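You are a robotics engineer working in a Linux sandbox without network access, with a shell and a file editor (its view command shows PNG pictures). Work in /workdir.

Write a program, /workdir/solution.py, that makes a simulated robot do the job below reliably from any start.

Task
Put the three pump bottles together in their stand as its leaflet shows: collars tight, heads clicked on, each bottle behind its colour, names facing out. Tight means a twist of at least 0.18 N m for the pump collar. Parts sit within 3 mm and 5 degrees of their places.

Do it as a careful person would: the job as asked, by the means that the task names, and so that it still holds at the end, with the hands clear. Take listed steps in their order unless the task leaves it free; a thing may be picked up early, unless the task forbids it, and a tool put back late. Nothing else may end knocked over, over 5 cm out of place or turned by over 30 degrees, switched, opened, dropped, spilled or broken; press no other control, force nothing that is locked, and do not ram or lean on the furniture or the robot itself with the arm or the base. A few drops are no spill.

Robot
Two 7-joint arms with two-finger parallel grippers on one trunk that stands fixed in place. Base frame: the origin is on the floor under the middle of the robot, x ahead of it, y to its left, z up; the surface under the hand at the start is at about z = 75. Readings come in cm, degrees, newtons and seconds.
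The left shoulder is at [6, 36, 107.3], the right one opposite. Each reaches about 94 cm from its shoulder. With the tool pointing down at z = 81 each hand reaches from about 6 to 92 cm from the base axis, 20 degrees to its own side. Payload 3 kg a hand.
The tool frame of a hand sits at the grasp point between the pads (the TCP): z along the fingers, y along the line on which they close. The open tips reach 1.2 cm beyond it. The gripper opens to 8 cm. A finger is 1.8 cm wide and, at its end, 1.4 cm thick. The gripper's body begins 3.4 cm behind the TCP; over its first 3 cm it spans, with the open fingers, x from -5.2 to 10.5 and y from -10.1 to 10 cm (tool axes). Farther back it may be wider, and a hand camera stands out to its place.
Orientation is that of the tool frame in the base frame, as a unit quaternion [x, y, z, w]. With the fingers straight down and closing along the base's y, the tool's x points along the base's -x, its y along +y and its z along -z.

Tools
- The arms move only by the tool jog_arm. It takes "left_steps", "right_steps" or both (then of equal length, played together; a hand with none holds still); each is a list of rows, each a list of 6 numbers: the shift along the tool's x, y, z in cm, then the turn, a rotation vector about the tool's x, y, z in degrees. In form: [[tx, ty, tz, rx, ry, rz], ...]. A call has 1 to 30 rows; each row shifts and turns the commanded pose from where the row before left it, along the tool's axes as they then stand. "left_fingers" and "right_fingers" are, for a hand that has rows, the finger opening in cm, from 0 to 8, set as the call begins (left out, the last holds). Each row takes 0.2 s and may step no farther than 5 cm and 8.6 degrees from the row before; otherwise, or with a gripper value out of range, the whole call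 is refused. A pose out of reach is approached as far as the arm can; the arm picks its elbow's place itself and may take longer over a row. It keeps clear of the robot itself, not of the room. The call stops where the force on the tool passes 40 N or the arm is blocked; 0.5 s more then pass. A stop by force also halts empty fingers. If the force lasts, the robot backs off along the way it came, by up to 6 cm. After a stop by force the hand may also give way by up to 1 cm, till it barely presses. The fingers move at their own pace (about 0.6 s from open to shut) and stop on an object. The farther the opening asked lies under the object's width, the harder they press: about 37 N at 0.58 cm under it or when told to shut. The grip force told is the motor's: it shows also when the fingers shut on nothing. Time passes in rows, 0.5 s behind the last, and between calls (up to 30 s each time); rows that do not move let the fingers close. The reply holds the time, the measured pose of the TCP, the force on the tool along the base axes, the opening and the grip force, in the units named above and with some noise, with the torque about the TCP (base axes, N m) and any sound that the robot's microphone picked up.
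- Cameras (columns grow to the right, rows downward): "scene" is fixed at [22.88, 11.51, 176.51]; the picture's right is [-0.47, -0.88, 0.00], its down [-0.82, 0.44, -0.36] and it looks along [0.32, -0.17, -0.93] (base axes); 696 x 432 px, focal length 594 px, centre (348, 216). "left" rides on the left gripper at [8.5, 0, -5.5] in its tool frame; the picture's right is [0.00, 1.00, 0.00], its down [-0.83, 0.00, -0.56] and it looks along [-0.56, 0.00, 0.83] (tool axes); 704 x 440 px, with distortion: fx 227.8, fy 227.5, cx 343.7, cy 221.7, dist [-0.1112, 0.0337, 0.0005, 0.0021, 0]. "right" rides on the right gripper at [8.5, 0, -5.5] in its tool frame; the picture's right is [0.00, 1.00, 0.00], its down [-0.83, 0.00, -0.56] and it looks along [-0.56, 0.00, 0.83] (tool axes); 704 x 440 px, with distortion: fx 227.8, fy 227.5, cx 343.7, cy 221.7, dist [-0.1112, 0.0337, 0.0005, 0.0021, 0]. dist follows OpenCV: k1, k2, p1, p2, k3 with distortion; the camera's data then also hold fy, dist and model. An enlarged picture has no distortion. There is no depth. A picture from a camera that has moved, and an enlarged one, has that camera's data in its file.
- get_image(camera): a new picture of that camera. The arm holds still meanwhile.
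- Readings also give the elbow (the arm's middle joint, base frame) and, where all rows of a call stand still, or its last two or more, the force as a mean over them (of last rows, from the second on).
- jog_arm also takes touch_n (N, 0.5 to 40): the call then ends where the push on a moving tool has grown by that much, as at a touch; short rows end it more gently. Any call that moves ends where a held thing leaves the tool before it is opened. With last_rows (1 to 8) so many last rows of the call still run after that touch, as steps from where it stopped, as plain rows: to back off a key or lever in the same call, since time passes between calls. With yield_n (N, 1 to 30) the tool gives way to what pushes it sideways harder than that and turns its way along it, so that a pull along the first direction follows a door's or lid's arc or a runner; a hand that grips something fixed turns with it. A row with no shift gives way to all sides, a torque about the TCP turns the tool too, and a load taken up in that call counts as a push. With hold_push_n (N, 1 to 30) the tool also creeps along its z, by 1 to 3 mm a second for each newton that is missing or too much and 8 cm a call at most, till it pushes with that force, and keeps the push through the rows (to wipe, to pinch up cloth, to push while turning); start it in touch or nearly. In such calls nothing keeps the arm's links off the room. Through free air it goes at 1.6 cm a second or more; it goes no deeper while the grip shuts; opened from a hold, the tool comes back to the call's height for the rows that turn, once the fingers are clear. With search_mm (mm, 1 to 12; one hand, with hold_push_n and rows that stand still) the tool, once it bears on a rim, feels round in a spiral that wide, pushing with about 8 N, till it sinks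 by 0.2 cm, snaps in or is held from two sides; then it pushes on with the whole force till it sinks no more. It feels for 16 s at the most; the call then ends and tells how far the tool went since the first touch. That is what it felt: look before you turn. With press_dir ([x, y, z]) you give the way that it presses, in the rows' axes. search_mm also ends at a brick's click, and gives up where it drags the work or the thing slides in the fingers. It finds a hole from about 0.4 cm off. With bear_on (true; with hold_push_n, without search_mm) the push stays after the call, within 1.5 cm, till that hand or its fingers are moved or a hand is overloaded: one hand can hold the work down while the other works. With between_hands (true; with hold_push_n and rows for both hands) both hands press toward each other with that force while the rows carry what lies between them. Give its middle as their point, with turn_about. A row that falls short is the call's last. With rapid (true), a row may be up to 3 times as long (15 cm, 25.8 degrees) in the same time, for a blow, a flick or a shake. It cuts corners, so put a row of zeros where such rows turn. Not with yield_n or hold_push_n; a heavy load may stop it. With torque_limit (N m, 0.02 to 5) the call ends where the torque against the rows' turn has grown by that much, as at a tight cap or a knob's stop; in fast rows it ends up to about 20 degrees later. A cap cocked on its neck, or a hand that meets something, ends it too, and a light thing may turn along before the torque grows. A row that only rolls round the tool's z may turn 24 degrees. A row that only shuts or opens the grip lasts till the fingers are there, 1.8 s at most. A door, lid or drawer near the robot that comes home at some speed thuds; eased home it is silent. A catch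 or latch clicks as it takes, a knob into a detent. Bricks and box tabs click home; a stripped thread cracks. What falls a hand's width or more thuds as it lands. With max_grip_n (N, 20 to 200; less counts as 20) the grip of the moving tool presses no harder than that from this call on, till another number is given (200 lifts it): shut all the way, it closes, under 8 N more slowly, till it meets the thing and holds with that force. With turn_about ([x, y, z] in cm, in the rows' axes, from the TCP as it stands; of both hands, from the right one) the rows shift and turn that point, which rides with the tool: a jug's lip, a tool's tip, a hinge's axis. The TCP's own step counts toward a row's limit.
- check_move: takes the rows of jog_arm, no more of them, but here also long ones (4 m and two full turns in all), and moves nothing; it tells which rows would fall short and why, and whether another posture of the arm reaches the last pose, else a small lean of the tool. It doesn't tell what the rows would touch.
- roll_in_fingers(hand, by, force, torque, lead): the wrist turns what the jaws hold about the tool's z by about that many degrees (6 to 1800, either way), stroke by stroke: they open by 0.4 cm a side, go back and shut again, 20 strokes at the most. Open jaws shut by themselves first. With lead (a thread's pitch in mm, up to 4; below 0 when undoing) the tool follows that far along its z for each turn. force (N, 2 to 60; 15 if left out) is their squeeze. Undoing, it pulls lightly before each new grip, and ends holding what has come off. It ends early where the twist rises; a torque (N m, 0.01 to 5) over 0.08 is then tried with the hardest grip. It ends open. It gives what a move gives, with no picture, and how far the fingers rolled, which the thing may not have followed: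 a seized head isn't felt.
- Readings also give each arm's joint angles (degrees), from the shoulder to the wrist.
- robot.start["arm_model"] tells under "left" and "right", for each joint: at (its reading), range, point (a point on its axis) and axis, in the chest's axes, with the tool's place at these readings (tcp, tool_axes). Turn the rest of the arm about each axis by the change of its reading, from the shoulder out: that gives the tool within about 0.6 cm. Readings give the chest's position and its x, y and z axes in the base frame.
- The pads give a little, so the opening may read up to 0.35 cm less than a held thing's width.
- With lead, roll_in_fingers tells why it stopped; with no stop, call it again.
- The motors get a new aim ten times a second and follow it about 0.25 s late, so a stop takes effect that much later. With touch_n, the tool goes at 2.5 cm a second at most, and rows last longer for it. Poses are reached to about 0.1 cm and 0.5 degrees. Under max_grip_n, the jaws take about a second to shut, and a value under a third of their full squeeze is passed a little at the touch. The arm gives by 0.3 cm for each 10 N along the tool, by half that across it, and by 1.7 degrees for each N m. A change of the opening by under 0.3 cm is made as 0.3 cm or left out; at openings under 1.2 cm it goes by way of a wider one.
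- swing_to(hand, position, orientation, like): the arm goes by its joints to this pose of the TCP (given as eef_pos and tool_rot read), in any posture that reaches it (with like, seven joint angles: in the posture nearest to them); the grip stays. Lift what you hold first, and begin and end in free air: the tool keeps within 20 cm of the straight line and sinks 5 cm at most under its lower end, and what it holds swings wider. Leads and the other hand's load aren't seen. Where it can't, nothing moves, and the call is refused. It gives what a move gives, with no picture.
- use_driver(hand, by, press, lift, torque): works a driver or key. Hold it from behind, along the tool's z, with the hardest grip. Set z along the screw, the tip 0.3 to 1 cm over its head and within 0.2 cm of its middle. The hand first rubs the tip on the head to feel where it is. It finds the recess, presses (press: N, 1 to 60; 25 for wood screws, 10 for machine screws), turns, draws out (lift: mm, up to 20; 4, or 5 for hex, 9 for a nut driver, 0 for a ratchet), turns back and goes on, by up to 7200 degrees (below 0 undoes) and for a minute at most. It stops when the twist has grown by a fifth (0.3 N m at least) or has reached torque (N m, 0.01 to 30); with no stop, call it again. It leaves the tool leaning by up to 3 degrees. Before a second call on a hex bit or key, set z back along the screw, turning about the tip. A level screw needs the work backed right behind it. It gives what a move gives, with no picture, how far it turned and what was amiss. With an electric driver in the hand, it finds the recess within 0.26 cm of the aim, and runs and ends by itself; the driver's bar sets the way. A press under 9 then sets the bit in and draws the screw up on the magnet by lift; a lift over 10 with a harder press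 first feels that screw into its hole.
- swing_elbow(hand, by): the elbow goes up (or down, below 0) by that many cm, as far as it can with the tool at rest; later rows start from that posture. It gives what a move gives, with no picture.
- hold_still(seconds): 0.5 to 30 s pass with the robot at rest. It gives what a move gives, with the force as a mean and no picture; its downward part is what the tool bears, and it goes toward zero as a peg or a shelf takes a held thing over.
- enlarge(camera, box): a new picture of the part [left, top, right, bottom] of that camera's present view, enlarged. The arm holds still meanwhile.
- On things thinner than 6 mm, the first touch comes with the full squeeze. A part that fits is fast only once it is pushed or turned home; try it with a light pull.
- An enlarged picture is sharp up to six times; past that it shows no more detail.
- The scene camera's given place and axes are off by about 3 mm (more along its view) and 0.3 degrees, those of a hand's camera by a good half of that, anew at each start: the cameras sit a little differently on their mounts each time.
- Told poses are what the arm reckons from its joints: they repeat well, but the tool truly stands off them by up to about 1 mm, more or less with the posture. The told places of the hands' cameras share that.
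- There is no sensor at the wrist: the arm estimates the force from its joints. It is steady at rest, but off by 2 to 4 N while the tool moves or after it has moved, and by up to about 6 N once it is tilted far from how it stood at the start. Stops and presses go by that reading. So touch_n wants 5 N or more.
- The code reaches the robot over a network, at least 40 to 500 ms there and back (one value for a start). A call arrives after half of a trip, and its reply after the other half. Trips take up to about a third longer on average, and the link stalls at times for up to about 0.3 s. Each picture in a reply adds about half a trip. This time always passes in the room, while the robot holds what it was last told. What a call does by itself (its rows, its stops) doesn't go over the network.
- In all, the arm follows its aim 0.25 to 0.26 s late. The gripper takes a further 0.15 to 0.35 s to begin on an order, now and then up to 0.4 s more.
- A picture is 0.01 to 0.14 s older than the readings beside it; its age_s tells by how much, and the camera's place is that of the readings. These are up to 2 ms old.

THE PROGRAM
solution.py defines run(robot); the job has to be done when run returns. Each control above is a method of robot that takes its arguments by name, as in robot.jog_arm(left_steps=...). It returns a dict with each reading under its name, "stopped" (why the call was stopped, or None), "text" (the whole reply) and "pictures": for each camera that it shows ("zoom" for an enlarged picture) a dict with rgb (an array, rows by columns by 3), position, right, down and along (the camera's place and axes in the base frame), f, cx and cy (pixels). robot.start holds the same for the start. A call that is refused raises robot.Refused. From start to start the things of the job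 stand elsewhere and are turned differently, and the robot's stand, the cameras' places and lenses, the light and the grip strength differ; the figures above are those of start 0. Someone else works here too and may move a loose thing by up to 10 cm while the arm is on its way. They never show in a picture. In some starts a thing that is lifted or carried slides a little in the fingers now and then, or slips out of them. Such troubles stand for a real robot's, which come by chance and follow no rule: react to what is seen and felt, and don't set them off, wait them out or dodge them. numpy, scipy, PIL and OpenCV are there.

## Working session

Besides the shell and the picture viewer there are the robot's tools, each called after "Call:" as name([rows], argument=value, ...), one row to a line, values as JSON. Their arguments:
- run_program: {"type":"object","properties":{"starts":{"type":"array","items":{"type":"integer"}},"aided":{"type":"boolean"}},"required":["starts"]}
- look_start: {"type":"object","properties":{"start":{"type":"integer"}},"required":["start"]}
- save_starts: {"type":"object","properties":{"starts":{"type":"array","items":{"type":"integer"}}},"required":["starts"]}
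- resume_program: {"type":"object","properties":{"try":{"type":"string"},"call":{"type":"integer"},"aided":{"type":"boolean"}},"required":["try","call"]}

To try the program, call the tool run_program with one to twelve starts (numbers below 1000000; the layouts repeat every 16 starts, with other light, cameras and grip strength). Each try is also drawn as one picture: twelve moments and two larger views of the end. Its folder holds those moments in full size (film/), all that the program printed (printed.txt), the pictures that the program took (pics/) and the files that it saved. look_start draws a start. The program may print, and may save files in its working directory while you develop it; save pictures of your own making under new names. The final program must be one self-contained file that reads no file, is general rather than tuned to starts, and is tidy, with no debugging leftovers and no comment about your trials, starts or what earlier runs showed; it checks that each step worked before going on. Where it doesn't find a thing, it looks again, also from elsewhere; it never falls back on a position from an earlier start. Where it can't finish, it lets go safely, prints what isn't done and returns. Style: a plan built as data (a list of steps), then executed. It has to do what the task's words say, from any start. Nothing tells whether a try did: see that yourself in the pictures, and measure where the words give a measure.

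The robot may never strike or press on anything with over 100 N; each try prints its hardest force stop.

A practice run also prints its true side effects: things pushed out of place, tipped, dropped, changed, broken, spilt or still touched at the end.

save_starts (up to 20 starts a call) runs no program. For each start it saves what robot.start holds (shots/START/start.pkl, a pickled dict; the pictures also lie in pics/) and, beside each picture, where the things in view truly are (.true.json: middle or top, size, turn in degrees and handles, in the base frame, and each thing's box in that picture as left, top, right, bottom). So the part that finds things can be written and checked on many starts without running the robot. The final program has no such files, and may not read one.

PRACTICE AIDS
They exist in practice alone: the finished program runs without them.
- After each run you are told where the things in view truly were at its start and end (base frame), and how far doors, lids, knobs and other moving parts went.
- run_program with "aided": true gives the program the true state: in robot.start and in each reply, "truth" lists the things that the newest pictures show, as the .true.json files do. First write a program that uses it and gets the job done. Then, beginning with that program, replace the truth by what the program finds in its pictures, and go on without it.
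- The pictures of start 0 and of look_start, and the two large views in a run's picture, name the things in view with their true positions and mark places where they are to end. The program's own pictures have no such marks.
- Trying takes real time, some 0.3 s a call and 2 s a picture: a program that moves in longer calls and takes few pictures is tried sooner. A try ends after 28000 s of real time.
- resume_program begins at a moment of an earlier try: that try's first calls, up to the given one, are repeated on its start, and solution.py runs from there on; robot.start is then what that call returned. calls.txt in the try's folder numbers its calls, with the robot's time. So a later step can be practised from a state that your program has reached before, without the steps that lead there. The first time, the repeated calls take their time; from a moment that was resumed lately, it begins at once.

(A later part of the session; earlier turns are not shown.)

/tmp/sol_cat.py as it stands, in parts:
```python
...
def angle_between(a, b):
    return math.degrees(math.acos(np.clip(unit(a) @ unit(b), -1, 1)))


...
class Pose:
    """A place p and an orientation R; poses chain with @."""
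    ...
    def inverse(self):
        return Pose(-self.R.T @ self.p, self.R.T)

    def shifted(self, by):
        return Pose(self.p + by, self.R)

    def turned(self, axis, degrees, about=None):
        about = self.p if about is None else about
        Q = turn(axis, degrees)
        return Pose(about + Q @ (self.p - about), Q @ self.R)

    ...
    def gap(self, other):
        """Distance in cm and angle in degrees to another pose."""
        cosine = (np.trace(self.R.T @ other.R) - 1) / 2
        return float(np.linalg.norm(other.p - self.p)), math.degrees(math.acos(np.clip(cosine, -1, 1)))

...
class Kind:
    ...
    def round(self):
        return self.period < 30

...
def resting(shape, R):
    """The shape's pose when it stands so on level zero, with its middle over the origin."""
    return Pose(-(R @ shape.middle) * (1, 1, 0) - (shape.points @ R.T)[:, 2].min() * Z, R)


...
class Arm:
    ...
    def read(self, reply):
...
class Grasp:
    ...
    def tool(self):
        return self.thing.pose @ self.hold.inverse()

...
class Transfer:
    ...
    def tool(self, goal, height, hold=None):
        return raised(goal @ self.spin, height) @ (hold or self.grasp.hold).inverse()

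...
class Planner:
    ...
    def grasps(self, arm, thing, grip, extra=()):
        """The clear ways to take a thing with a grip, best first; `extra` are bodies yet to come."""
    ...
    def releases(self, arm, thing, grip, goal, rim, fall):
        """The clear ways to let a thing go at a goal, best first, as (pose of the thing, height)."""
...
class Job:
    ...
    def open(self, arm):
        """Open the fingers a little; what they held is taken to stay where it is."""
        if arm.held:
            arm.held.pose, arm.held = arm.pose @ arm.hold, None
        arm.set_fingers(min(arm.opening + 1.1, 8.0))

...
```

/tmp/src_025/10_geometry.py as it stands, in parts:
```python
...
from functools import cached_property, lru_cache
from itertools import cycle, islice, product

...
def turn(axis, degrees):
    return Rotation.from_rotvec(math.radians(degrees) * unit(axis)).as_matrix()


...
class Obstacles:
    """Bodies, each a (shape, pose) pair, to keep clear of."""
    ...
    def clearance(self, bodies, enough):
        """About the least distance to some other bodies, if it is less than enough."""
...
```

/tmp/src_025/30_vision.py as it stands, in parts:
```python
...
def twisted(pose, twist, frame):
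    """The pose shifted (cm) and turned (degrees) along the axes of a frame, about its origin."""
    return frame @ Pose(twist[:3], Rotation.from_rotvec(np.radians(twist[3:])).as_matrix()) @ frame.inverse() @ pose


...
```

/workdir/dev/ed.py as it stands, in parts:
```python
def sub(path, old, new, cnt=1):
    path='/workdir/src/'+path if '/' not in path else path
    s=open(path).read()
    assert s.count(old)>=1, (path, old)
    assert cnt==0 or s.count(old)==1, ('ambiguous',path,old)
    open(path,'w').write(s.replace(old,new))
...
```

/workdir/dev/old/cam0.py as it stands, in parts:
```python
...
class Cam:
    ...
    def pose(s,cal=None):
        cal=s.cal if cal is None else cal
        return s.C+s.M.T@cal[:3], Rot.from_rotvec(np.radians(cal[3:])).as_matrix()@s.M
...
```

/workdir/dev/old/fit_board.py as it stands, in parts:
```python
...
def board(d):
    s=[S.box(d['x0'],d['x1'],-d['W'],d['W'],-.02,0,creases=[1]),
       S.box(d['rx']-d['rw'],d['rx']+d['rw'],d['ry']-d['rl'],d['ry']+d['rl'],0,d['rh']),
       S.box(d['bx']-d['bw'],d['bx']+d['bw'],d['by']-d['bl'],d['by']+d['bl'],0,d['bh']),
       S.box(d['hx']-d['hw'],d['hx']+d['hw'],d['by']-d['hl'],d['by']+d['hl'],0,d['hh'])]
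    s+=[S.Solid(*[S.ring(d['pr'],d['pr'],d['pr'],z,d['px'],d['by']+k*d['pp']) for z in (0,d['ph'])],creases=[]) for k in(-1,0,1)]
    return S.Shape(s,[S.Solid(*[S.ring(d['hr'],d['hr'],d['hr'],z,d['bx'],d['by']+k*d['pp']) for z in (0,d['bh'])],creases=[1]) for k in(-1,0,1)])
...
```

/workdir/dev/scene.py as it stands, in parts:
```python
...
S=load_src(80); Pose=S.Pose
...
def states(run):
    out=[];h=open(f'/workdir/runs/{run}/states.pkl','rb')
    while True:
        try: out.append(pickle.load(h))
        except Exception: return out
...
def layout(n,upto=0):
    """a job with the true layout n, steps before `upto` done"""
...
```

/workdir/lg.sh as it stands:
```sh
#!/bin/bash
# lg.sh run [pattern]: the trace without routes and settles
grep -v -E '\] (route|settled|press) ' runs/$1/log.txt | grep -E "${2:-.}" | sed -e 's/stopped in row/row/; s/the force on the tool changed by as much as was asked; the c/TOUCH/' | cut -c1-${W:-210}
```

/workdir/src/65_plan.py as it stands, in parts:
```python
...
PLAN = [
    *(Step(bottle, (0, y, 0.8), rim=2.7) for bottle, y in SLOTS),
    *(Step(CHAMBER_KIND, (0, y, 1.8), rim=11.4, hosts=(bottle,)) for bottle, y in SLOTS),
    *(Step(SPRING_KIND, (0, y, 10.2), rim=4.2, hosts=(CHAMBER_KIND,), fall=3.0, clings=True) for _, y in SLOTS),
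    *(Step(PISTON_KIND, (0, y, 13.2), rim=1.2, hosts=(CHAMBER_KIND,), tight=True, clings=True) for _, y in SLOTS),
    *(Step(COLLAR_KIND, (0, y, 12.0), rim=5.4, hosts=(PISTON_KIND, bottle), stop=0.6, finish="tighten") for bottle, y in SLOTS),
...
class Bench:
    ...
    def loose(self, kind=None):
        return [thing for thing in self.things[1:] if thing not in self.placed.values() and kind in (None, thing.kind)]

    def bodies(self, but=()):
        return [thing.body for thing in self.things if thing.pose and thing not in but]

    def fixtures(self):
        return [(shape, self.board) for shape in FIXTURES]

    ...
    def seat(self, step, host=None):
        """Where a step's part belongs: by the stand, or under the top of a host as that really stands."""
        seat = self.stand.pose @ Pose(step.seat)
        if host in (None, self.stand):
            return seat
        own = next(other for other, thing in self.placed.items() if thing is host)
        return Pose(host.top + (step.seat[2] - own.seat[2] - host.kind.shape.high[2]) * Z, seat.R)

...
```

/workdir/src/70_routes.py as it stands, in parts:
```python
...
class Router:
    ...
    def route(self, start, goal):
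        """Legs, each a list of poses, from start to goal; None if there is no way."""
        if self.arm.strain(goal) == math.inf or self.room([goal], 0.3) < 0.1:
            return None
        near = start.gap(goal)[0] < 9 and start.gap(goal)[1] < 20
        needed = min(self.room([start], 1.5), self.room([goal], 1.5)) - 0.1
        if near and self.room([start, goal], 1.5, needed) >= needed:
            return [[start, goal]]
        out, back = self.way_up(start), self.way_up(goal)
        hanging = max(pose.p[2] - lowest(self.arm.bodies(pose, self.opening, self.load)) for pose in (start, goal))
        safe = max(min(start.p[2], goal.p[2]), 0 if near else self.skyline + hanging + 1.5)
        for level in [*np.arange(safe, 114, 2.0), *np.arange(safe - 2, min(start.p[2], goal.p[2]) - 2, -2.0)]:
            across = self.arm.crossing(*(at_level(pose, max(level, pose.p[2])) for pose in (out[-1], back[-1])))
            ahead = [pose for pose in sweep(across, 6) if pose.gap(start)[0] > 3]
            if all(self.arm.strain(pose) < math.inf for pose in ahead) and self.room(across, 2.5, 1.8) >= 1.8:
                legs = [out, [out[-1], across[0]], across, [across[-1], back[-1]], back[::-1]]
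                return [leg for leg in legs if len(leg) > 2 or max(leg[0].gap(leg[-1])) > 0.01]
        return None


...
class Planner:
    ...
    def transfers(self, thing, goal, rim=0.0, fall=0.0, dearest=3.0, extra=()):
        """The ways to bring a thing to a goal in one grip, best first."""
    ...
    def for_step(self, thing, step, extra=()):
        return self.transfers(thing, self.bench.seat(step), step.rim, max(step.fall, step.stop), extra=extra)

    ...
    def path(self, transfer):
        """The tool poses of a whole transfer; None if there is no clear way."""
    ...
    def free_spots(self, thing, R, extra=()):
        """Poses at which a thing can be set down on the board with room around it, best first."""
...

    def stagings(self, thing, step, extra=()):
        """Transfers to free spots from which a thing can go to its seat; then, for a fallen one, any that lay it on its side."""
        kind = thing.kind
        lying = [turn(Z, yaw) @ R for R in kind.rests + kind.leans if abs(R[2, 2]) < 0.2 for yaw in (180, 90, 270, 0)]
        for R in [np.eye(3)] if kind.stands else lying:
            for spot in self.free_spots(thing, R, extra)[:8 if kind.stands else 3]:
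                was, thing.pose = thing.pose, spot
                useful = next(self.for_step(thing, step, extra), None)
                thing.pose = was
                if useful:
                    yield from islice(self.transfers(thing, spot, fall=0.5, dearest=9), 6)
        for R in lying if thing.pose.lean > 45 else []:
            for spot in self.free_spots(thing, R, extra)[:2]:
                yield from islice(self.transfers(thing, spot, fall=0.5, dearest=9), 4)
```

```bash
cd /workdir && ./py - <<'E'
from scene import *
for st in states('027_start100')[::6]:
    R=st['board'][1]; print('%.1e'%np.abs(R.T@R-np.eye(3)).max(),end=' ')
E
echo; cat > /tmp/e.py <<'E'
from ed import *
sub('src/30_vision.py','''    return frame @ Pose(twist[:3], Rotation.from_rotvec(np.radians(twist[3:])).as_matrix()) @ frame.inverse() @ pose
''','''    return pose.turned(frame.R @ twist[3:], np.linalg.norm(twist[3:]), frame.p).shifted(frame.R @ twist[:3])
''')
sub('src/70_routes.py','if len(leg) > 2 or max(leg[0].gap(leg[-1])) > 0.01]','if any(max(leg[0].gap(pose)) > 0.01 for pose in leg[1:])]')
E
./py /tmp/e.py; cat > dev/drops.py <<'E'
import sys,re,glob
for f in sorted(glob.glob(f'/workdir/runs/{sys.argv[1]}*/log.txt')):
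    print('==',f.split('/')[3]); out=''
    for l in open(f):
        m=re.match(r'\[(\d+) p(\d+) \S+\] (\S+) (.*)',l)
        if not m: continue
        n,p,w,r=m.groups()
        if w=='DROPPED': print(out); out=f'{n} p{p} {r[:6]}:'
        elif w=='KNOWN': out+=' K['+','.join((f"{a}/{t}{'' if s=='True' else '?'}" if t else f'{a}/-') for a,s,t in re.findall(r"\], (\d+), (?:np\.)?(True|False)_?, '(?:\[vs truth \[[^\]]*\] yaw -?\d+ tilt (\d+)\])?'",r))+(' None'*r.count('None'))+']'
        elif w=='stage': out+=' stage'+r.split()[-1]
        elif w=='RECOVERED': out+=' OK'
        elif w=='GAVE': out+=' GAVEUP'
        elif w=='TROUBLE' and 'dropped' not in r: out+=f' !({n})'+re.sub(r'^.*?(\)|tray|strip) ','',r)[:42]
    print(out)
E
python3 dev/drops.py 027
```

```text
6.7e-16 6.9e-15 6.2e-14 5.6e-13 5.0e-12 4.1e-10 1.1e-08 
== 027_start100

42 p14 head [: K[0/-,0/-,0/0] OK
99 p28 head [: K[0/-,0/-] OK
159 p42 head [: K[0/-] OK
224 p56 collar: K[0/0,0/-,0/-] OK
295 p70 collar: K[0/-,0/-] OK
362 p84 collar: K[0/-] OK
438 p98 piston: K[96/96,0/0,0/0] OK
500 p112 piston: K[97/96,0/0] OK stage6.60
563 p126 piston: K[96/96] stage7.10 !(612)neither hand can take the piston K[93/96?] !(647)neither hand can take the piston K[96/96] !(681)neither hand can take the piston K[0/96?] !(731)the fingers did not get the piston GAVEUP !(738)neither hand can take the name strip K[0/-] !(780)neither hand can take the name strip
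== 027_start103

46 p14 head [: K[0/0,0/-,0/-] OK
106 p28 head [: K[0/-,0/-] OK
174 p42 head [: K[0/-] OK
237 p56 collar: K[0/-,0/0,0/-] OK
307 p70 collar: K[0/-,0/-] OK
372 p84 collar: K[0/-] OK
434 p98 piston: K[96/96,0/0,0/0] OK
502 p112 piston: K[97/96,0/0] OK stage5.80
570 p126 piston: K[96/96] stage5.60 stage5.60 OK !(687)neither hand can take the name strip K[0/-] !(714)neither hand can take the name strip K[0/-] !(740)neither hand can take the name strip K[0/-] !(779)neither hand can take the name strip K[0/0] !(819)neither hand can take the name strip GAVEUP !(819)neither hand can take the drip tray K[0/0] !(838)neither hand can take the drip tray K[0/-] !(855)neither hand can take the drip tray K[0/-] !(889)neither hand can take the drip tray K[96/0] !(923)neither hand can take the drip tray GAVEUP
942 p247 chambe:
== 027_start106

43 p14 head [: K[0/0,0/-,0/-] OK
101 p28 head [: K[0/-,0/-] !(134)the fingers did not get the head K[0/-,174/-] OK !(177)neither hand can take the head K[17/-] !(204)there is no room to take the head K[17/-] !(222)neither hand can take the head K[83/-] !(256)neither hand can take the head K[180/-] !(290)neither hand can take the head GAVEUP
309 p102 collar: K[0/0,0/-,0/-] OK
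375 p116 collar: K[0/-,0/-] OK
437 p130 collar: K[0/-] OK
499 p144 piston: K[0/0,0/0,0/0] OK
564 p158 piston: K[0/0,0/0] OK
628 p172 piston: K[0/0] OK !(679)neither hand can take the name strip K[0/-] !(702)neither hand can take the name strip K[0/-] !(727)neither hand can take the name strip K[0/-] !(768)neither hand can take the name strip
== 027_start96

45 p14 head [: K[0/-,179/180,0/-] OK
112 p28 head [: K[178/180,0/-] OK !(158)neither hand can take the head K[0/180] !(186)there is no room to take the head K[89/180] !(204)neither hand can take the head K[0/180] !(238)neither hand can take the head K[0/180] !(282)there is no room to take the head GAVEUP
302 p94 collar: K[0/0,0/-,0/-] OK
375 p108 collar: K[0/-,0/-] OK
442 p122 collar: K[0/-] OK
509 p136 piston: K[0/0,0/0,98/98] OK
575 p150 piston: K[94/96,98/98] stage6.30 !(625)neither hand can take the piston K[62/96,91/95] !(653)there is no room to take the piston K[73/96,94/95] !(703)the fingers met something at the piston K[65/96,96/95] !(748)there is no room to take the piston GAVEUP !(761)there is no room to take the piston K[93/96,95/95] !(779)neither hand can take the piston K[63/96,94/95]
```

```bash
cd /workdir; W=230 ./lg.sh 027_start100 "piston" | sed -n '14,60p' | grep -v -E "STEP|KNOWN"; echo;  W=230 ./lg.sh 027_start96 "piston" | sed -n '17,60p' | grep -v -E "STEP|KNOWN"
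```

```text
[475 p109 568s] RECOVERED piston [vs truth [ 0.    0.05 -0.05] yaw -7 tilt 0]
[477 p110 569s] hold piston kept [-0.01 -0.    0.  ] 0.20 slid [-0.01 -0.    0.  ] 0.17 [0.92 0.92] [vs truth [ 0.06 -0.03 -0.04] yaw -7 tilt 1]
[483 p110 576s] transfer piston <[ 55.55 -25.41  76.28] yaw 0.0 lean 0.0> right cost 0.00 open 2.40 height 0.00
[492 p112 584s] relocated piston <[ 55.59 -25.39  76.18] yaw -0.0 lean 0.1> moved [ 0.03  0.02 -0.11] 0 0.94 [vs truth [-0.02  0.   -0.02] yaw 230 tilt 0]
[498 p112 592s] gripped piston 0.71 [-0.7  1.  -0.8]
[500 p112 594s] DROPPED piston [-0.38 -0.52  0.  ]
[500 p112 594s] TROUBLE put in the piston (middle) dropped
[518 p120 613s] found piston [(0.64, [54.9, -26.2, 76.3], 0), (0.0, [80.9, 47.8, 75.7], 59)]
[520 p120 619s] transfer piston <[ 54.94 -26.16  76.3 ] yaw 0.0 lean 0.0> right cost 0.00 open 2.40 height 0.00
[528 p122 628s] relocated piston <[ 54.97 -26.22  76.16] yaw -0.0 lean 0.0> moved [ 0.03 -0.05 -0.14] 0 0.93 [vs truth [-0.03 -0.02 -0.04] yaw 231 tilt 0]
[533 p122 635s] gripped piston 0.71 [-1.1  1.4  0.1]
[536 p123 637s] hold piston kept [-0.04  0.02 -0.02] 0.61 slid [-0.11  0.02  0.03] 0.50 [0.93 0.91] [vs truth [-0.03 -0.02 -0.07] yaw 232 tilt 1]
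[536 p123 637s] RECOVERED piston [vs truth [-0.03 -0.02 -0.07] yaw 232 tilt 1]
[540 p124 642s] hold piston kept [-0.03 -0.   -0.  ] 0.50 slid [-0.03 -0.01  0.  ] 0.38 [0.91 0.91] [vs truth [ 0.01  0.01 -0.05] yaw 231 tilt 1]
[547 p124 663s] stage piston <[68.31 25.53 77.2 ] yaw -8.8 lean 97.2> to <[64.89  1.06 77.07] yaw -0.1 lean 95.0> left 6.60
[555 p126 672s] relocated piston <[68.3  25.47 76.94] yaw -10.5 lean 95.0> moved [-0.01 -0.06 -0.26] 0 0.96 [vs truth [ 0.05 -0.01 -0.04] yaw 164 tilt 96]
[561 p126 680s] gripped piston 1.22 [1.8 2.4 2.4]
[563 p126 683s] DROPPED piston [0.37 0.27 0.  ]
[563 p126 683s] TROUBLE put in the piston (right) dropped
[581 p134 704s] found piston [(0.49, [68.7, 25.4, 77.1], 96), (0.11, [69.7, 25.5, 76.9], 60)]
[583 p134 719s] stage piston <[68.71 25.44 77.14] yaw -10.9 lean 95.9> to <[64.91  1.01 77.08] yaw -0.1 lean 95.0> left 7.10
[591 p136 728s] relocated piston <[68.58 25.37 76.99] yaw -9.7 lean 95.2> moved [-0.13 -0.07 -0.16] 0 0.90 [vs truth [-0.06  0.02 -0.01] yaw 162 tilt 96]
[599 p136 738s] gripped piston 1.22 [1.  2.4 0.5]
[604 p137 745s] hold piston kept [-0.03  0.03 -0.05] 0.98 slid [-0.35  0.03  0.26] 0.59 [0.89 0.98] [vs truth [-0.08 -0.02 -0.01] yaw 119 tilt 94]
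[612 p137 754s] TROUBLE put in the piston (right) neither hand can take the piston
[630 p145 788s] found piston [(0.29, [65.7, 1.1, 76.2], 0), (0.15, [66.3, 0.8, 77.1], 96)]
[647 p153 824s] found piston [(0.28, [69.2, 1.2, 77.0], 93), (0.1, [65.7, 1.5, 76.6], 61)]
[647 p153 824s] TROUBLE put in the piston (right) neither hand can take the piston
[681 p169 895s] found piston [(0.52, [65.1, 1.1, 77.1], 96), (0.13, [65.7, 0.6, 77.0], 94)]
[681 p169 895s] TROUBLE put in the piston (right) neither hand can take the piston
[715 p185 962s] found piston [(0.21, [65.6, 1.2, 76.2], 0), (0.15, [66.2, 1.1, 76.8], 90)]
[717 p185 972s] transfer piston <[65.61  1.22 76.24] yaw 0.0 lean 0.0> right cost 0.00 open 2.40 height 0.00
[725 p187 980s] relocated piston <[65.65  1.15 76.27] yaw -0.0 lean 7.5> moved [ 0.04 -0.07  0.02] 0 0.71 [vs truth [-1.28 -0.01  1.55] yaw 156 tilt 96]
[725 p187 980s] relocated piston <[65.7   1.14 76.25] yaw 0.0 lean 0.3> moved [ 0.09 -0.09  0.01] 0.30 0.68 [vs truth [-1.49  0.05  1.55] yaw 156 tilt 96]
[731 p187 988s] gripped piston 0.00 [-0.1  1.3  0. ]
[731 p187 988s] TROUBLE put in the piston (right) the fingers did not get the piston
[731 p187 988s] GAVE UP piston
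[756 p196 1015s] found piston [(0.22, [65.4, 1.1, 76.8], 63), (0.16, [66.2, 1.2, 76.6], 28)]
[773 p204 1051s] found piston [(0.19, [65.7, 0.7, 76.5], 32), (0.14, [66.3, 0.8, 77.1], 101)]
[798 p213 1088s] found piston [(0.28, [65.4, 1.2, 76.8], 63), (0.2, [66.1, 1.2, 76.5], 27)]

[559 p148 902s] transfer piston <[47.97  5.29 76.31] yaw 0.0 lean 0.0> right cost 0.00 open 2.40 height 0.00
[567 p150 914s] relocated piston <[48.05  5.26 76.22] yaw 0.0 lean 0.2> moved [ 0.08 -0.03 -0.08] 0 0.94 [vs truth [-0.05  0.06  0.02] yaw 59 tilt 0]
[573 p150 924s] gripped piston 0.71 [-2.5 -0.9  2.3]
[575 p150 927s] DROPPED piston [0.13 0.32 0.  ]
[575 p150 927s] TROUBLE put in the piston (middle) dropped
[593 p158 952s] found piston [(0.49, [48.5, 3.8, 77.1], 94)]
[595 p158 967s] stage piston <[38.82 17.33 75.99] yaw -179.9 lean 97.6> to <[ 58.91 -36.5   77.13] yaw 180.0 lean 95.0> right 6.30
[604 p160 979s] relocated piston <[38.87 17.36 75.81] yaw 180.0 lean 94.7> moved [ 0.05  0.03 -0.18] 0 0.93 [vs truth [-0.13  0.06  0.14] yaw 12 tilt 98]
[612 p160 990s] gripped piston 1.22 [-1.  -1.5  1.5]
[617 p161 1001s] hold piston kept [ 0.03 -0.02 -0.01] 1.33 slid [-0.04 -0.01  0.01] 2.96 [0.96 0.95] [vs truth [-0.01  0.05  0.06] yaw 13 tilt 99]
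[625 p161 1012s] TROUBLE put in the piston (middle) neither hand can take the piston
[643 p169 1060s] found piston [(0.36, [48.6, 3.5, 76.7], 62), (0.18, [48.7, 2.7, 76.3], 28)]
[645 p169 1068s] transfer piston <[48.57  3.52 76.72] yaw -75.6 lean 61.6> right cost 1.10 open 2.40 height 0.00
[653 p171 1079s] relocated piston <[48.76  3.72 76.96] yaw -76.9 lean 72.2> moved [0.19 0.2  0.23] 0.30 0.68 [vs truth [-0.   -0.03  0.8 ] yaw 109 tilt 96]
[653 p171 1079s] TROUBLE put in the piston (middle) there is no room to take the piston
[690 p187 1145s] transfer piston <[48.51  3.57 76.85] yaw -74.6 lean 72.5> right cost 1.50 open 2.40 height 0.00
[700 p189 1158s] relocated piston <[48.61  4.21 76.34] yaw -75.9 lean 73.3> moved [ 0.1   0.64 -0.51] 0.30 0.82 [vs truth [-0.08  0.46  0.14] yaw 109 tilt 96]
[703 p189 1163s] TROUBLE put in the piston (middle) the fingers met something at the piston
[738 p205 1228s] found piston [(0.36, [48.5, 3.5, 76.9], 65), (0.19, [48.6, 2.7, 76.4], 30)]
[740 p205 1240s] transfer piston <[48.5   3.55 76.87] yaw -71.7 lean 65.4> left cost 1.00 open 1.80 height 0.00
[748 p207 1250s] relocated piston <[48.72  3.73 76.85] yaw -74.4 lean 75.9> moved [ 0.22  0.19 -0.02] 0.30 0.67 [vs truth [-0.04 -0.06  0.56] yaw 109 tilt 96]
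[748 p207 1250s] TROUBLE put in the piston (middle) there is no room to take the piston
[748 p207 1250s] GAVE UP piston
[751 p207 1256s] transfer piston <[48.72  3.73 76.85] yaw -74.4 lean 75.9> right cost 1.50 open 2.40 height 0.00
[761 p209 1269s] relocated piston <[48.69  4.36 76.47] yaw -74.8 lean 76.6> moved [-0.03  0.62 -0.38] 0.30 0.84 [vs truth [-0.12  0.55  0.16] yaw 109 tilt 96]
[761 p209 1269s] TROUBLE put in the piston (right) there is no room to take the piston
[779 p217 1299s] found piston [(0.35, [49.6, 0.0, 76.9], 93), (0.11, [48.5, 2.7, 77.0], 94)]
[779 p217 1299s] TROUBLE put in the piston (right) neither hand can take the piston
[796 p225 1345s] found piston [(0.38, [48.5, 3.5, 76.9], 63), (0.0, [64.1, 54.3, 75.8], 60)]
[798 p225 1351s] transfer piston <[48.48  3.53 76.9 ] yaw -73.2 lean 63.2> left cost 1.00 open 1.80 height 0.00
```

```bash
cd /workdir && cat > /tmp/e.py <<'E'
from ed import *
s=open('src/70_routes.py').read()
s=s[:s.index('    def stagings(')]+'''    def stagings(self, thing, step, extra=()):
        """Transfers to free spots from which a thing can go to its seat; a fallen one may first be laid so that it can be stood up."""
        kind, pose = thing.kind, thing.pose
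        upright = self.free_spots(thing, np.eye(3), extra)[:8] if kind.stands else []
        lying = (spot for R in kind.rests if abs(R[2, 2]) < 0.2 and (pose.lean > 45 or not kind.stands)
                 for yaw in (180, 90, 270, 135, 225, 0) for spot in self.free_spots(thing, turn(Z, yaw) @ R, extra)[:4])
        for spot in chain(upright, lying):
            thing.pose = spot
            onward = chain(self.for_step(thing, step, extra), *(self.transfers(thing, up, fall=0.5, dearest=9) for up in upright[:2] if spot.lean > 45))
            useful = next(onward, None)
            thing.pose = pose
            if useful:
                yield from islice(self.transfers(thing, spot, fall=0.5, dearest=9), 6)
'''
open('src/70_routes.py','w').write(s)
sub('src/10_geometry.py','import cycle, islice','import chain, cycle, islice')
s=open('src/30_vision.py').read().replace('chain','run_of'); open('src/30_vision.py','w').write(s.replace('run_of','stretch'))
E
./py /tmp/e.py; grep -n "stretch" src/30_vision.py | head -3; cat > dev/t_fall.py <<'E'
from scene import *
import time
rng=np.random.default_rng(int(sys.argv[1]))
Y,X,Z=S.Y,S.X,S.Z
CASES={'spring':(8,S.turn(Y,90)),'piston':(11,S.turn(Y,95)),'collar90':(14,S.turn(Y,90)),'collar180':(14,S.turn(Y,180)),'chamber':(5,S.turn(Y,85)),'bottle':(2,S.turn(Y,90)),
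       'head180':(17,S.turn(Y,180)),'head90':(17,S.turn(X,90)),'tray90':(18,S.turn(Y,90)),'strip90':(19,S.turn(Y,90)),'piston180':(11,S.turn(Y,180))}
def first(j,trs):
    for tr in S.islice(trs,30):
        if j.planner.path(tr): return tr
for name in sys.argv[3:]:
    k,R=CASES[name]; out=[]; t0=time.time()
    for _ in range(int(sys.argv[2])):
        n=int(rng.integers(16)); j=layout(n,k); step=S.PLAN[k]; th=[t for t in j.bench.loose(step.kind) if t.pose][0]; b=j.bench
        for _ in range(200):
            p=th.middle+rng.normal(0,3 if name not in('chamber','bottle') else 7,3); l=b.board.inverse()(p)
            pose=Pose((p[0],p[1],76.2))@S.resting(step.kind.shape,S.turn(Z,rng.uniform(0,360) if not step.kind.long else rng.normal(0,10))@R)
            if abs(l[0])<15 and abs(l[1])<39 and S.Obstacles(b.fixtures()+b.bodies([th])).clearance([(step.kind.shape,pose)],1)>0.1: break
        th.pose=pose; res=''
        for _ in range(4):
            if first(j,j.planner.for_step(th,step)): res+='D'; break
            tr=first(j,j.planner.stagings(th,step))
            if not tr: res+='X'; break
            res+='l' if tr.goal.lean>45 else 'u'; th.pose=tr.goal
        out.append(f'{n}:{res}')
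    print(name,' '.join(out),'%.0fs'%(time.time()-t0),flush=True)
E
(timeout 560 ./py dev/t_fall.py 1 10 spring piston chamber > /tmp/o1 2>&1 &  timeout 560 ./py dev/t_fall.py 2 4 collar90 bottle collar180 tray90 head180 > /tmp/o2 2>&1; wait); cat /tmp/o1 /tmp/o2
```

```text
105:        stretch = []
108:                stretch += [b] if stretch else [a, b]
109:            elif stretch:
spring 7:X 8:D 5:X 15:X 3:X 9:X 12:X 12:X 7:X 10:X 192s
collar90 13:luD 4:luD 3:luD 10:luD 43s
bottle 6:uD 6:X 3:X 7:X 23s
collar180 1:luD 4:luD 13:luD 15:luD 101s
tray90 9:X 0:X 2:X 15:X 11s
head180 0:X 2:X 2:X 1:X 1s
```

```bash
cd /workdir && cat > /tmp/t.py <<'E'
from scene import *
Y,X,Z=S.Y,S.X,S.Z
for n,k,R in((10,8,S.turn(Y,90)),(4,8,S.turn(Y,90)),(0,11,S.turn(Y,95))):
    j=layout(n,k); step=S.PLAN[k]; th=[t for t in j.bench.loose(step.kind) if t.pose][0]; pl=j.planner
    print(n,th.pose.p)
    for yaw in (180,90,270,135,225,0):
        for spot in pl.free_spots(th,S.turn(Z,yaw)@R)[:2]:
            was=th.pose; th.pose=spot
            gs=[(a.side[0],round(g.cost,1),round(S.angle_between(-gg.tool.R[:,2],Z))) for a in j.arms for g in th.kind.grips if g.cost<3 for gg in pl.grasps(a,th,g)[:1]]
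            d=next(pl.for_step(th,step),None); th.pose=was
            print(' ',yaw,spot.p.round(0),gs[:5],bool(d))
    for a in j.arms: print([(round(g.cost,1),[round(h,1) for _,h in S.islice(pl.releases(a,th,g,j.bench.seat(step),step.rim,step.fall),1)]) for g in th.kind.grips[13:25]])
E
./py /tmp/t.py; grep -E "stage spring|transfer spring" runs/025_start92/log.txt runs/025_start84/log.txt runs/024_start65/log.txt | cut -c1-190
```

```text
10 [37.6 22.3 76.2]
  180 [56. 14. 77.] [] False
  180 [56. 18. 77.] [('r', 2.1, 45), ('r', 2.4, 35)] True
  90 [54. 14. 77.] [('l', 2.4, 35)] True
  90 [54. 20. 77.] [('l', 2.1, 45), ('l', 2.4, 35)] True
  270 [54. 18. 77.] [] False
  270 [54. 22. 77.] [] False
  135 [56. 15. 77.] [('r', 2.4, 35)] True
  135 [56. 20. 77.] [('r', 2.1, 45), ('r', 2.4, 35)] True
  225 [56. 17. 77.] [] False
  225 [56. 22. 77.] [] False
  0 [53. 14. 77.] [] False
  0 [53. 18. 77.] [] False
[(1.5, [np.float64(2.6)]), (1.8, [np.float64(2.6)]), (2.1, [np.float64(2.6)]), (1.5, [np.float64(2.6)]), (1.8, [np.float64(2.8)]), (2.1, [np.float64(2.6)]), (1.8, [np.float64(2.6)]), (2.1, [np.float64(2.6)]), (2.4, [np.float64(2.6)]), (1.8, [np.float64(2.6)]), (2.1, [np.float64(2.8)]), (2.4, [np.float64(2.7)])]
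[(1.5, [np.float64(2.6)]), (1.8, [np.float64(2.6)]), (2.1, [np.float64(2.6)]), (1.5, [np.float64(2.6)]), (1.8, [np.float64(2.6)]), (2.1, [np.float64(2.6)]), (1.8, [np.float64(2.6)]), (2.1, [np.float64(2.7)]), (2.4, [np.float64(2.6)]), (1.8, [np.float64(2.6)]), (2.1, [np.float64(2.6)]), (2.4, [np.float64(2.6)])]
4 [50.7 -4.8 76.2]
  180 [54. -4. 77.] [('l', 2.1, 45), ('l', 2.4, 35), ('l', 2.4, 35), ('r', 2.4, 35)] True
  180 [58. -6. 77.] [('l', 2.4, 35), ('l', 2.4, 35), ('r', 2.4, 35), ('r', 2.4, 35)] True
  90 [ 57. -10.  77.] [] False
  90 [52. -6. 77.] [] False
  270 [57. -8. 77.] [('l', 2.4, 35), ('r', 2.1, 45), ('r', 2.4, 35)] True
  270 [52. -2. 77.] [('l', 2.4, 35), ('r', 2.4, 35)] True
  135 [58. -8. 77.] [] False
  135 [53. -5. 77.] [('r', 2.4, 35)] True
  225 [58. -5. 77.] [('l', 2.4, 35)] True
  225 [53. -3. 77.] [('l', 2.4, 35)] True
  0 [50. -4. 77.] [] False
  0 [56. -6. 77.] [] False
[(1.5, [np.float64(2.6)]), (1.8, [np.float64(2.6)]), (2.1, [np.float64(2.6)]), (1.5, [np.float64(2.6)]), (1.8, [np.float64(2.6)]), (2.1, [np.float64(2.6)]), (1.8, [np.float64(2.7)]), (2.1, [np.float64(2.6)]), (2.4, [np.float64(2.6)]), (1.8, [np.float64(2.7)]), (2.1, [np.float64(2.6)]), (2.4, [np.float64(2.6)])]
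[(1.5, [np.float64(2.6)]), (1.8, [np.float64(2.6)]), (2.1, [np.float64(2.6)]), (1.5, [np.float64(2.6)]), (1.8, [np.float64(2.7)]), (2.1, [np.float64(2.6)]), (1.8, [np.float64(2.6)]), (2.1, [np.float64(2.7)]), (2.4, [np.float64(3.0)]), (1.8, [np.float64(2.7)]), (2.1, [np.float64(2.6)]), (2.4, [np.float64(2.6)])]
0 [48.1  5.2 76.2]
  180 [49.  1. 77.] [] False
  180 [67.  8. 77.] [] False
  90 [50. -1. 77.] [] False
  90 [64.  9. 77.] [] False
  270 [50.  1. 77.] [] False
  270 [64. 13. 77.] [] False
  135 [48. -0. 77.] [] False
  135 [66. 10. 77.] [] False
  225 [48.  2. 77.] [] False
  225 [66. 12. 77.] [] False
  0 [47.  1. 77.] [] False
  0 [62.  8. 77.] [] False
[(1.5, [np.float64(0.0)]), (1.8, [np.float64(0.0)]), (2.1, [np.float64(0.0)]), (1.5, [np.float64(0.0)]), (1.8, [np.float64(0.0)]), (2.1, [np.float64(0.0)]), (1.8, [np.float64(0.0)]), (2.1, [np.float64(0.0)]), (2.4, [np.float64(0.0)]), (1.8, [np.float64(0.0)]), (2.1, [np.float64(0.0)]), (2.4, [np.float64(0.0)])]
[(1.5, [np.float64(0.0)]), (1.8, [np.float64(0.0)]), (2.1, [np.float64(0.0)]), (1.5, [np.float64(0.0)]), (1.8, [np.float64(0.0)]), (2.1, [np.float64(0.0)]), (1.8, [np.float64(0.0)]), (2.1, [np.float64(0.0)]), (2.4, [np.float64(0.0)]), (1.8, [np.float64(0.0)]), (2.1, [np.float64(0.0)]), (2.4, [np.float64(0.0)])]
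runs/025_start92/log.txt:[28 p12 60s] stage spring <[65.16 -3.04 76.29] yaw 0.0 lean 0.0> to <[44.5   5.92 76.28] yaw 0.0 lean 0.0> left 0.00
runs/025_start92/log.txt:[315 p66 395s] transfer spring <[42.45 19.98 76.26] yaw 0.0 lean 0.0> right cost 0.00 open 2.84 height 2.60
runs/025_start92/log.txt:[366 p75 450s] transfer spring <[44.56  5.92 76.28] yaw 0.0 lean 0.0> left cost 0.00 open 2.84 height 2.60
runs/025_start92/log.txt:[427 p92 523s] transfer spring <[34.11 11.05 75.73] yaw 167.6 lean 91.5> right cost 1.60 open 2.84 height 2.30
runs/025_start84/log.txt:[324 p67 396s] transfer spring <[67.53 16.77 76.23] yaw 0.0 lean 0.0> left cost 0.50 open 2.84 height 2.70
runs/025_start84/log.txt:[359 p77 440s] transfer spring <[67.56 16.13 76.91] yaw -76.6 lean 88.8> left cost 2.43 open 2.84 height 2.70
runs/025_start84/log.txt:[406 p86 491s] transfer spring <[50.58 -4.8  76.18] yaw 0.0 lean 0.0> right cost 0.00 open 2.84 height 2.60
runs/025_start84/log.txt:[450 p95 529s] transfer spring <[ 59.56 -12.48  76.21] yaw 0.0 lean 0.0> right cost 0.00 open 2.84 height 2.50
runs/024_start65/log.txt:[280 p60 369s] transfer spring <[62.64 18.39 76.18] yaw 0.0 lean 0.0> left cost 0.00 open 2.84 height 1.60
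runs/024_start65/log.txt:[417 p95 509s] transfer spring <[62.47 18.31 76.11] yaw 0.0 lean 0.0> left cost 0.00 open 2.84 height 1.60
runs/024_start65/log.txt:[467 p113 574s] transfer spring <[62.47 14.17 76.18] yaw 0.0 lean 0.0> left cost 0.00 open 2.84 height 1.60
runs/024_start65/log.txt:[578 p149 739s] transfer spring <[54.21 10.9  76.24] yaw 0.0 lean 0.0> left cost 0.00 open 2.84 height 2.40
runs/024_start65/log.txt:[627 p167 804s] transfer spring <[54.31 17.09 76.29] yaw 0.0 lean 0.0> left cost 0.00 open 2.84 height 2.40
runs/024_start65/log.txt:[669 p185 873s] transfer spring <[54.36 11.67 76.28] yaw 0.0 lean 0.0> left cost 0.00 open 2.84 height 2.40
runs/024_start65/log.txt:[720 p203 952s] transfer spring <[54.56 14.47 76.25] yaw 0.0 lean 0.0> left cost 0.00 open 2.84 height 2.40
runs/024_start65/log.txt:[772 p221 1036s] transfer spring <[54.68  9.84 76.28] yaw 0.0 lean 0.0> left cost 0.00 open 2.84 height 2.40
```

```bash
cd /workdir; ls; wc -l src/*.py; cat build.sh; cat src/40_kinds.py
```

```text
build.sh
dev
lg.sh
mont.py
pics
py
runs
shots
solution.py
src
start0
v
   232 src/10_geometry.py
    77 src/20_models.py
   240 src/30_vision.py
   113 src/40_kinds.py
   160 src/50_search.py
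   233 src/60_arm.py
   165 src/65_plan.py
   227 src/70_routes.py
   570 src/80_job.py
  2017 total
#!/bin/bash
# dev build by default; "final" strips the trace lines
cd /workdir
if [ "$1" = final ]; then cat src/*.py | grep -v -E '^\s*(trace|sketch)\(' > solution.py; else cat src/*.py dev/rec.py $1 > solution.py; fi
python3 -c "import ast;ast.parse(open('solution.py').read())" && wc -l solution.py


# ---------------------------------------------------------------- the kinds of parts

# Lightness, blueness and greenness against the board's wood: means, then spreads.
PAINTS = {"board": ((0.0, 0.0, 0.0), (0.35, 0.08, 0.022)),
          "shade": ((-0.6, 0.03, 0.0), (0.3, 0.13, 0.035)),
          "table": ((-0.4, -0.4, 0.08), (0.4, 0.2, 0.06)),
          "holder": ((-0.1, 0.0, -0.08), (0.35, 0.12, 0.03)),
          "dark": ((-0.9, 0.45, -0.08), (0.4, 0.2, 0.05)),
          "steel": ((-0.72, 0.57, -0.11), (0.3, 0.15, 0.03)),
          "grey": ((-0.1, 0.45, -0.07), (0.35, 0.13, 0.03)),
          "white": ((0.7, 0.42, -0.06), (0.35, 0.13, 0.03)),
          "amber": ((-0.5, -1.35, 0.56), (0.35, 0.45, 0.2)),
          "cream": ((0.05, -0.08, 0.085), (0.35, 0.11, 0.028)),
          "blue": ((-0.8, 0.65, -0.29), (0.4, 0.3, 0.09)),
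          "teal": ((-0.4, 1.0, 0.28), (0.4, 0.3, 0.12))}

DOWN = np.diag([-1.0, 1.0, -1.0])


def hand_at(place, yaw=0.0, tilt=0.0):
    """A tool pose: fingers down and camera toward the robot, then tilted (camera up) and turned."""
    return Pose(place, turn(Z, yaw) @ DOWN @ turn(Y, tilt))


@dataclass(frozen=True, eq=False)
class Grip:
    """A tool pose in a part's frame. Grips that cost 3 or more serve only to stand a fallen part up."""
    tool: Pose
    width: float
    cost: float

    def fits(self, opening):
        return max(self.width - 0.45, 0.07) < opening < self.width + 0.3


def grips_across(width, level, spins=(0,), tilts=(0,), cost=0.0):
    """Grips across a part's axis that bring the lowest corner of the fingers down to a level."""
    grips = []
    for spin, tilt in product(spins, tilts):
        lean = math.radians(tilt)
        corner = 0.65 * abs(math.cos(lean)) + 0.9 * abs(math.sin(lean))
        for back in (0.0, 0.3, 0.6) if tilt else (0.0,):
            pads = hand_at((0, 0, level + corner), spin, tilt) @ Pose((0, 0, -0.6))
            aside = turn(Z, spin) @ X * math.copysign(back, tilt)
            grips.append(Grip(pads.shifted(aside), width, cost + abs(tilt) / 30 + back))
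    return grips


def grips_on_wall(width, x, z, tilts, palm):
    """Grips on a long wall near its ends, with the hand leaning out so that its body begins at y = `palm`."""
    return [Grip(hand_at((x, end * (palm - turn(X, tilt)[1] @ (0, -1.9, -3.4)), z), 90 * end, tilt), width, abs(tilt - tilts[0]) / 10)
            for end in (1, -1) for tilt in tilts]


@dataclass(frozen=True, eq=False)
class Kind:
    """`period` is the turn about its axis after which it is the same; `rests` are the ways it can lie on a flat top."""
    name: str
    shape: Shape
    paints: tuple
    period: float
    rests: tuple
    grips: tuple = ()
    leans: tuple = ()       # further ways it may be found, propped on something
    stands: bool = True     # whether it can stand upright by itself
    crisp: bool = True      # whether its ends are sharp enough to show how it has swung in the fingers

    @property
    def round(self):
        return self.period < 30

    @property
    def long(self):
        return self.shape.radius > 8

    def likenesses(self, pose):
        return [pose @ Pose(R=turn(Z, spin)) for spin in np.arange(0, 360, self.period)]


def tipped(axis, *angles):
    return tuple(turn(axis, angle) for angle in angles)


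SLANTS = (0, 15, -15, 30, -30, 45, -45, 55, -55)
ALL_ROUND = tuple(range(-165, 181, 15))
BOTTLE_GRIPS = (*grips_across(2.72, 11.05, range(0, 90, 15), SLANTS[:5]), *grips_across(5.2, 7.5, tilts=SLANTS, cost=3))

STAND_KIND = Kind("stand", STAND, ("grey", "white"), 360, tipped(Y, 0))
AMBER, CREAM, BLUE = (Kind(f"{paint} bottle", BOTTLE, (paint,), 90, tipped(Y, 0, 90), BOTTLE_GRIPS)
                      for paint in ("amber", "cream", "blue"))
CHAMBER_KIND = Kind("chamber", CHAMBER, ("white", "grey"), 15, tipped(Y, 0, 85),
                    (*grips_across(1.95, 11.75, tilts=SLANTS), *grips_across(1.95, 9.2, tilts=ALL_ROUND, cost=3)),
                    tipped(Y, 30, 60), stands=False)
SPRING_KIND = Kind("spring", SPRING, ("dark", "steel", "grey"), 15, tipped(Y, 0, 90),
                   grips_across(1.24, 1.75, tilts=SLANTS), tipped(Y, 30, 60), crisp=False)
PISTON_KIND = Kind("piston", PISTON, ("teal",), 15, tipped(Y, 0, 95, 180),
                   (*grips_across(0.8, 2.5, tilts=SLANTS), *grips_across(1.38, 0.1, tilts=ALL_ROUND, cost=3)), tipped(Y, 30, 60))
COLLAR_KIND = Kind("collar", COLLAR, ("dark", "steel", "grey"), 15, tipped(Y, 0, 90, 180),
                   (*grips_across(3.5, 1.1), *grips_across(3.5, 0.3, tilts=ALL_ROUND, cost=3),
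                    *grips_across(2.64, 1.85, tilts=SLANTS, cost=3.5)))
HEAD_KIND = Kind("head", HEAD, ("dark", "steel", "grey"), 360, tipped(Y, 0, 180),
                 (*grips_across(2.6, 0.85, (0, 180)), *grips_across(2.6, 0.85, (30, -30, 150, -150), cost=0.5),
                  *grips_across(2.6, 0.6, tilts=ALL_ROUND, cost=3)), tipped(Y, -20) + tipped(X, 90, -90))
TRAY_KIND = Kind("drip tray", TRAY, ("white", "grey"), 180, tipped(Y, 0, 90),
                 (*grips_on_wall(0.3, -1.25, 2.48, (55, 52, 57), 10.42), Grip(hand_at((0, 0, 1.7), 90), 2.8, 3),
                  *(Grip(grip.tool.shifted(9.35 * Y), 0.3, grip.cost) for grip in grips_across(0.3, 0.7, (0, 180), SLANTS[:5], cost=3.5))),
                 tipped(Y, 25))
STRIP_KIND = Kind("name strip", STRIP, ("white", "grey"), 360, tipped(Y, 0, 90),
                  grips_on_wall(0.4, 0, 3.5, (50, 45, 55), 10.7))
KIT = (STAND_KIND, AMBER, BLUE, CREAM, TRAY_KIND, STRIP_KIND,
       *3 * [CHAMBER_KIND], *3 * [PISTON_KIND], *3 * [COLLAR_KIND], *3 * [HEAD_KIND], *3 * [SPRING_KIND])
```

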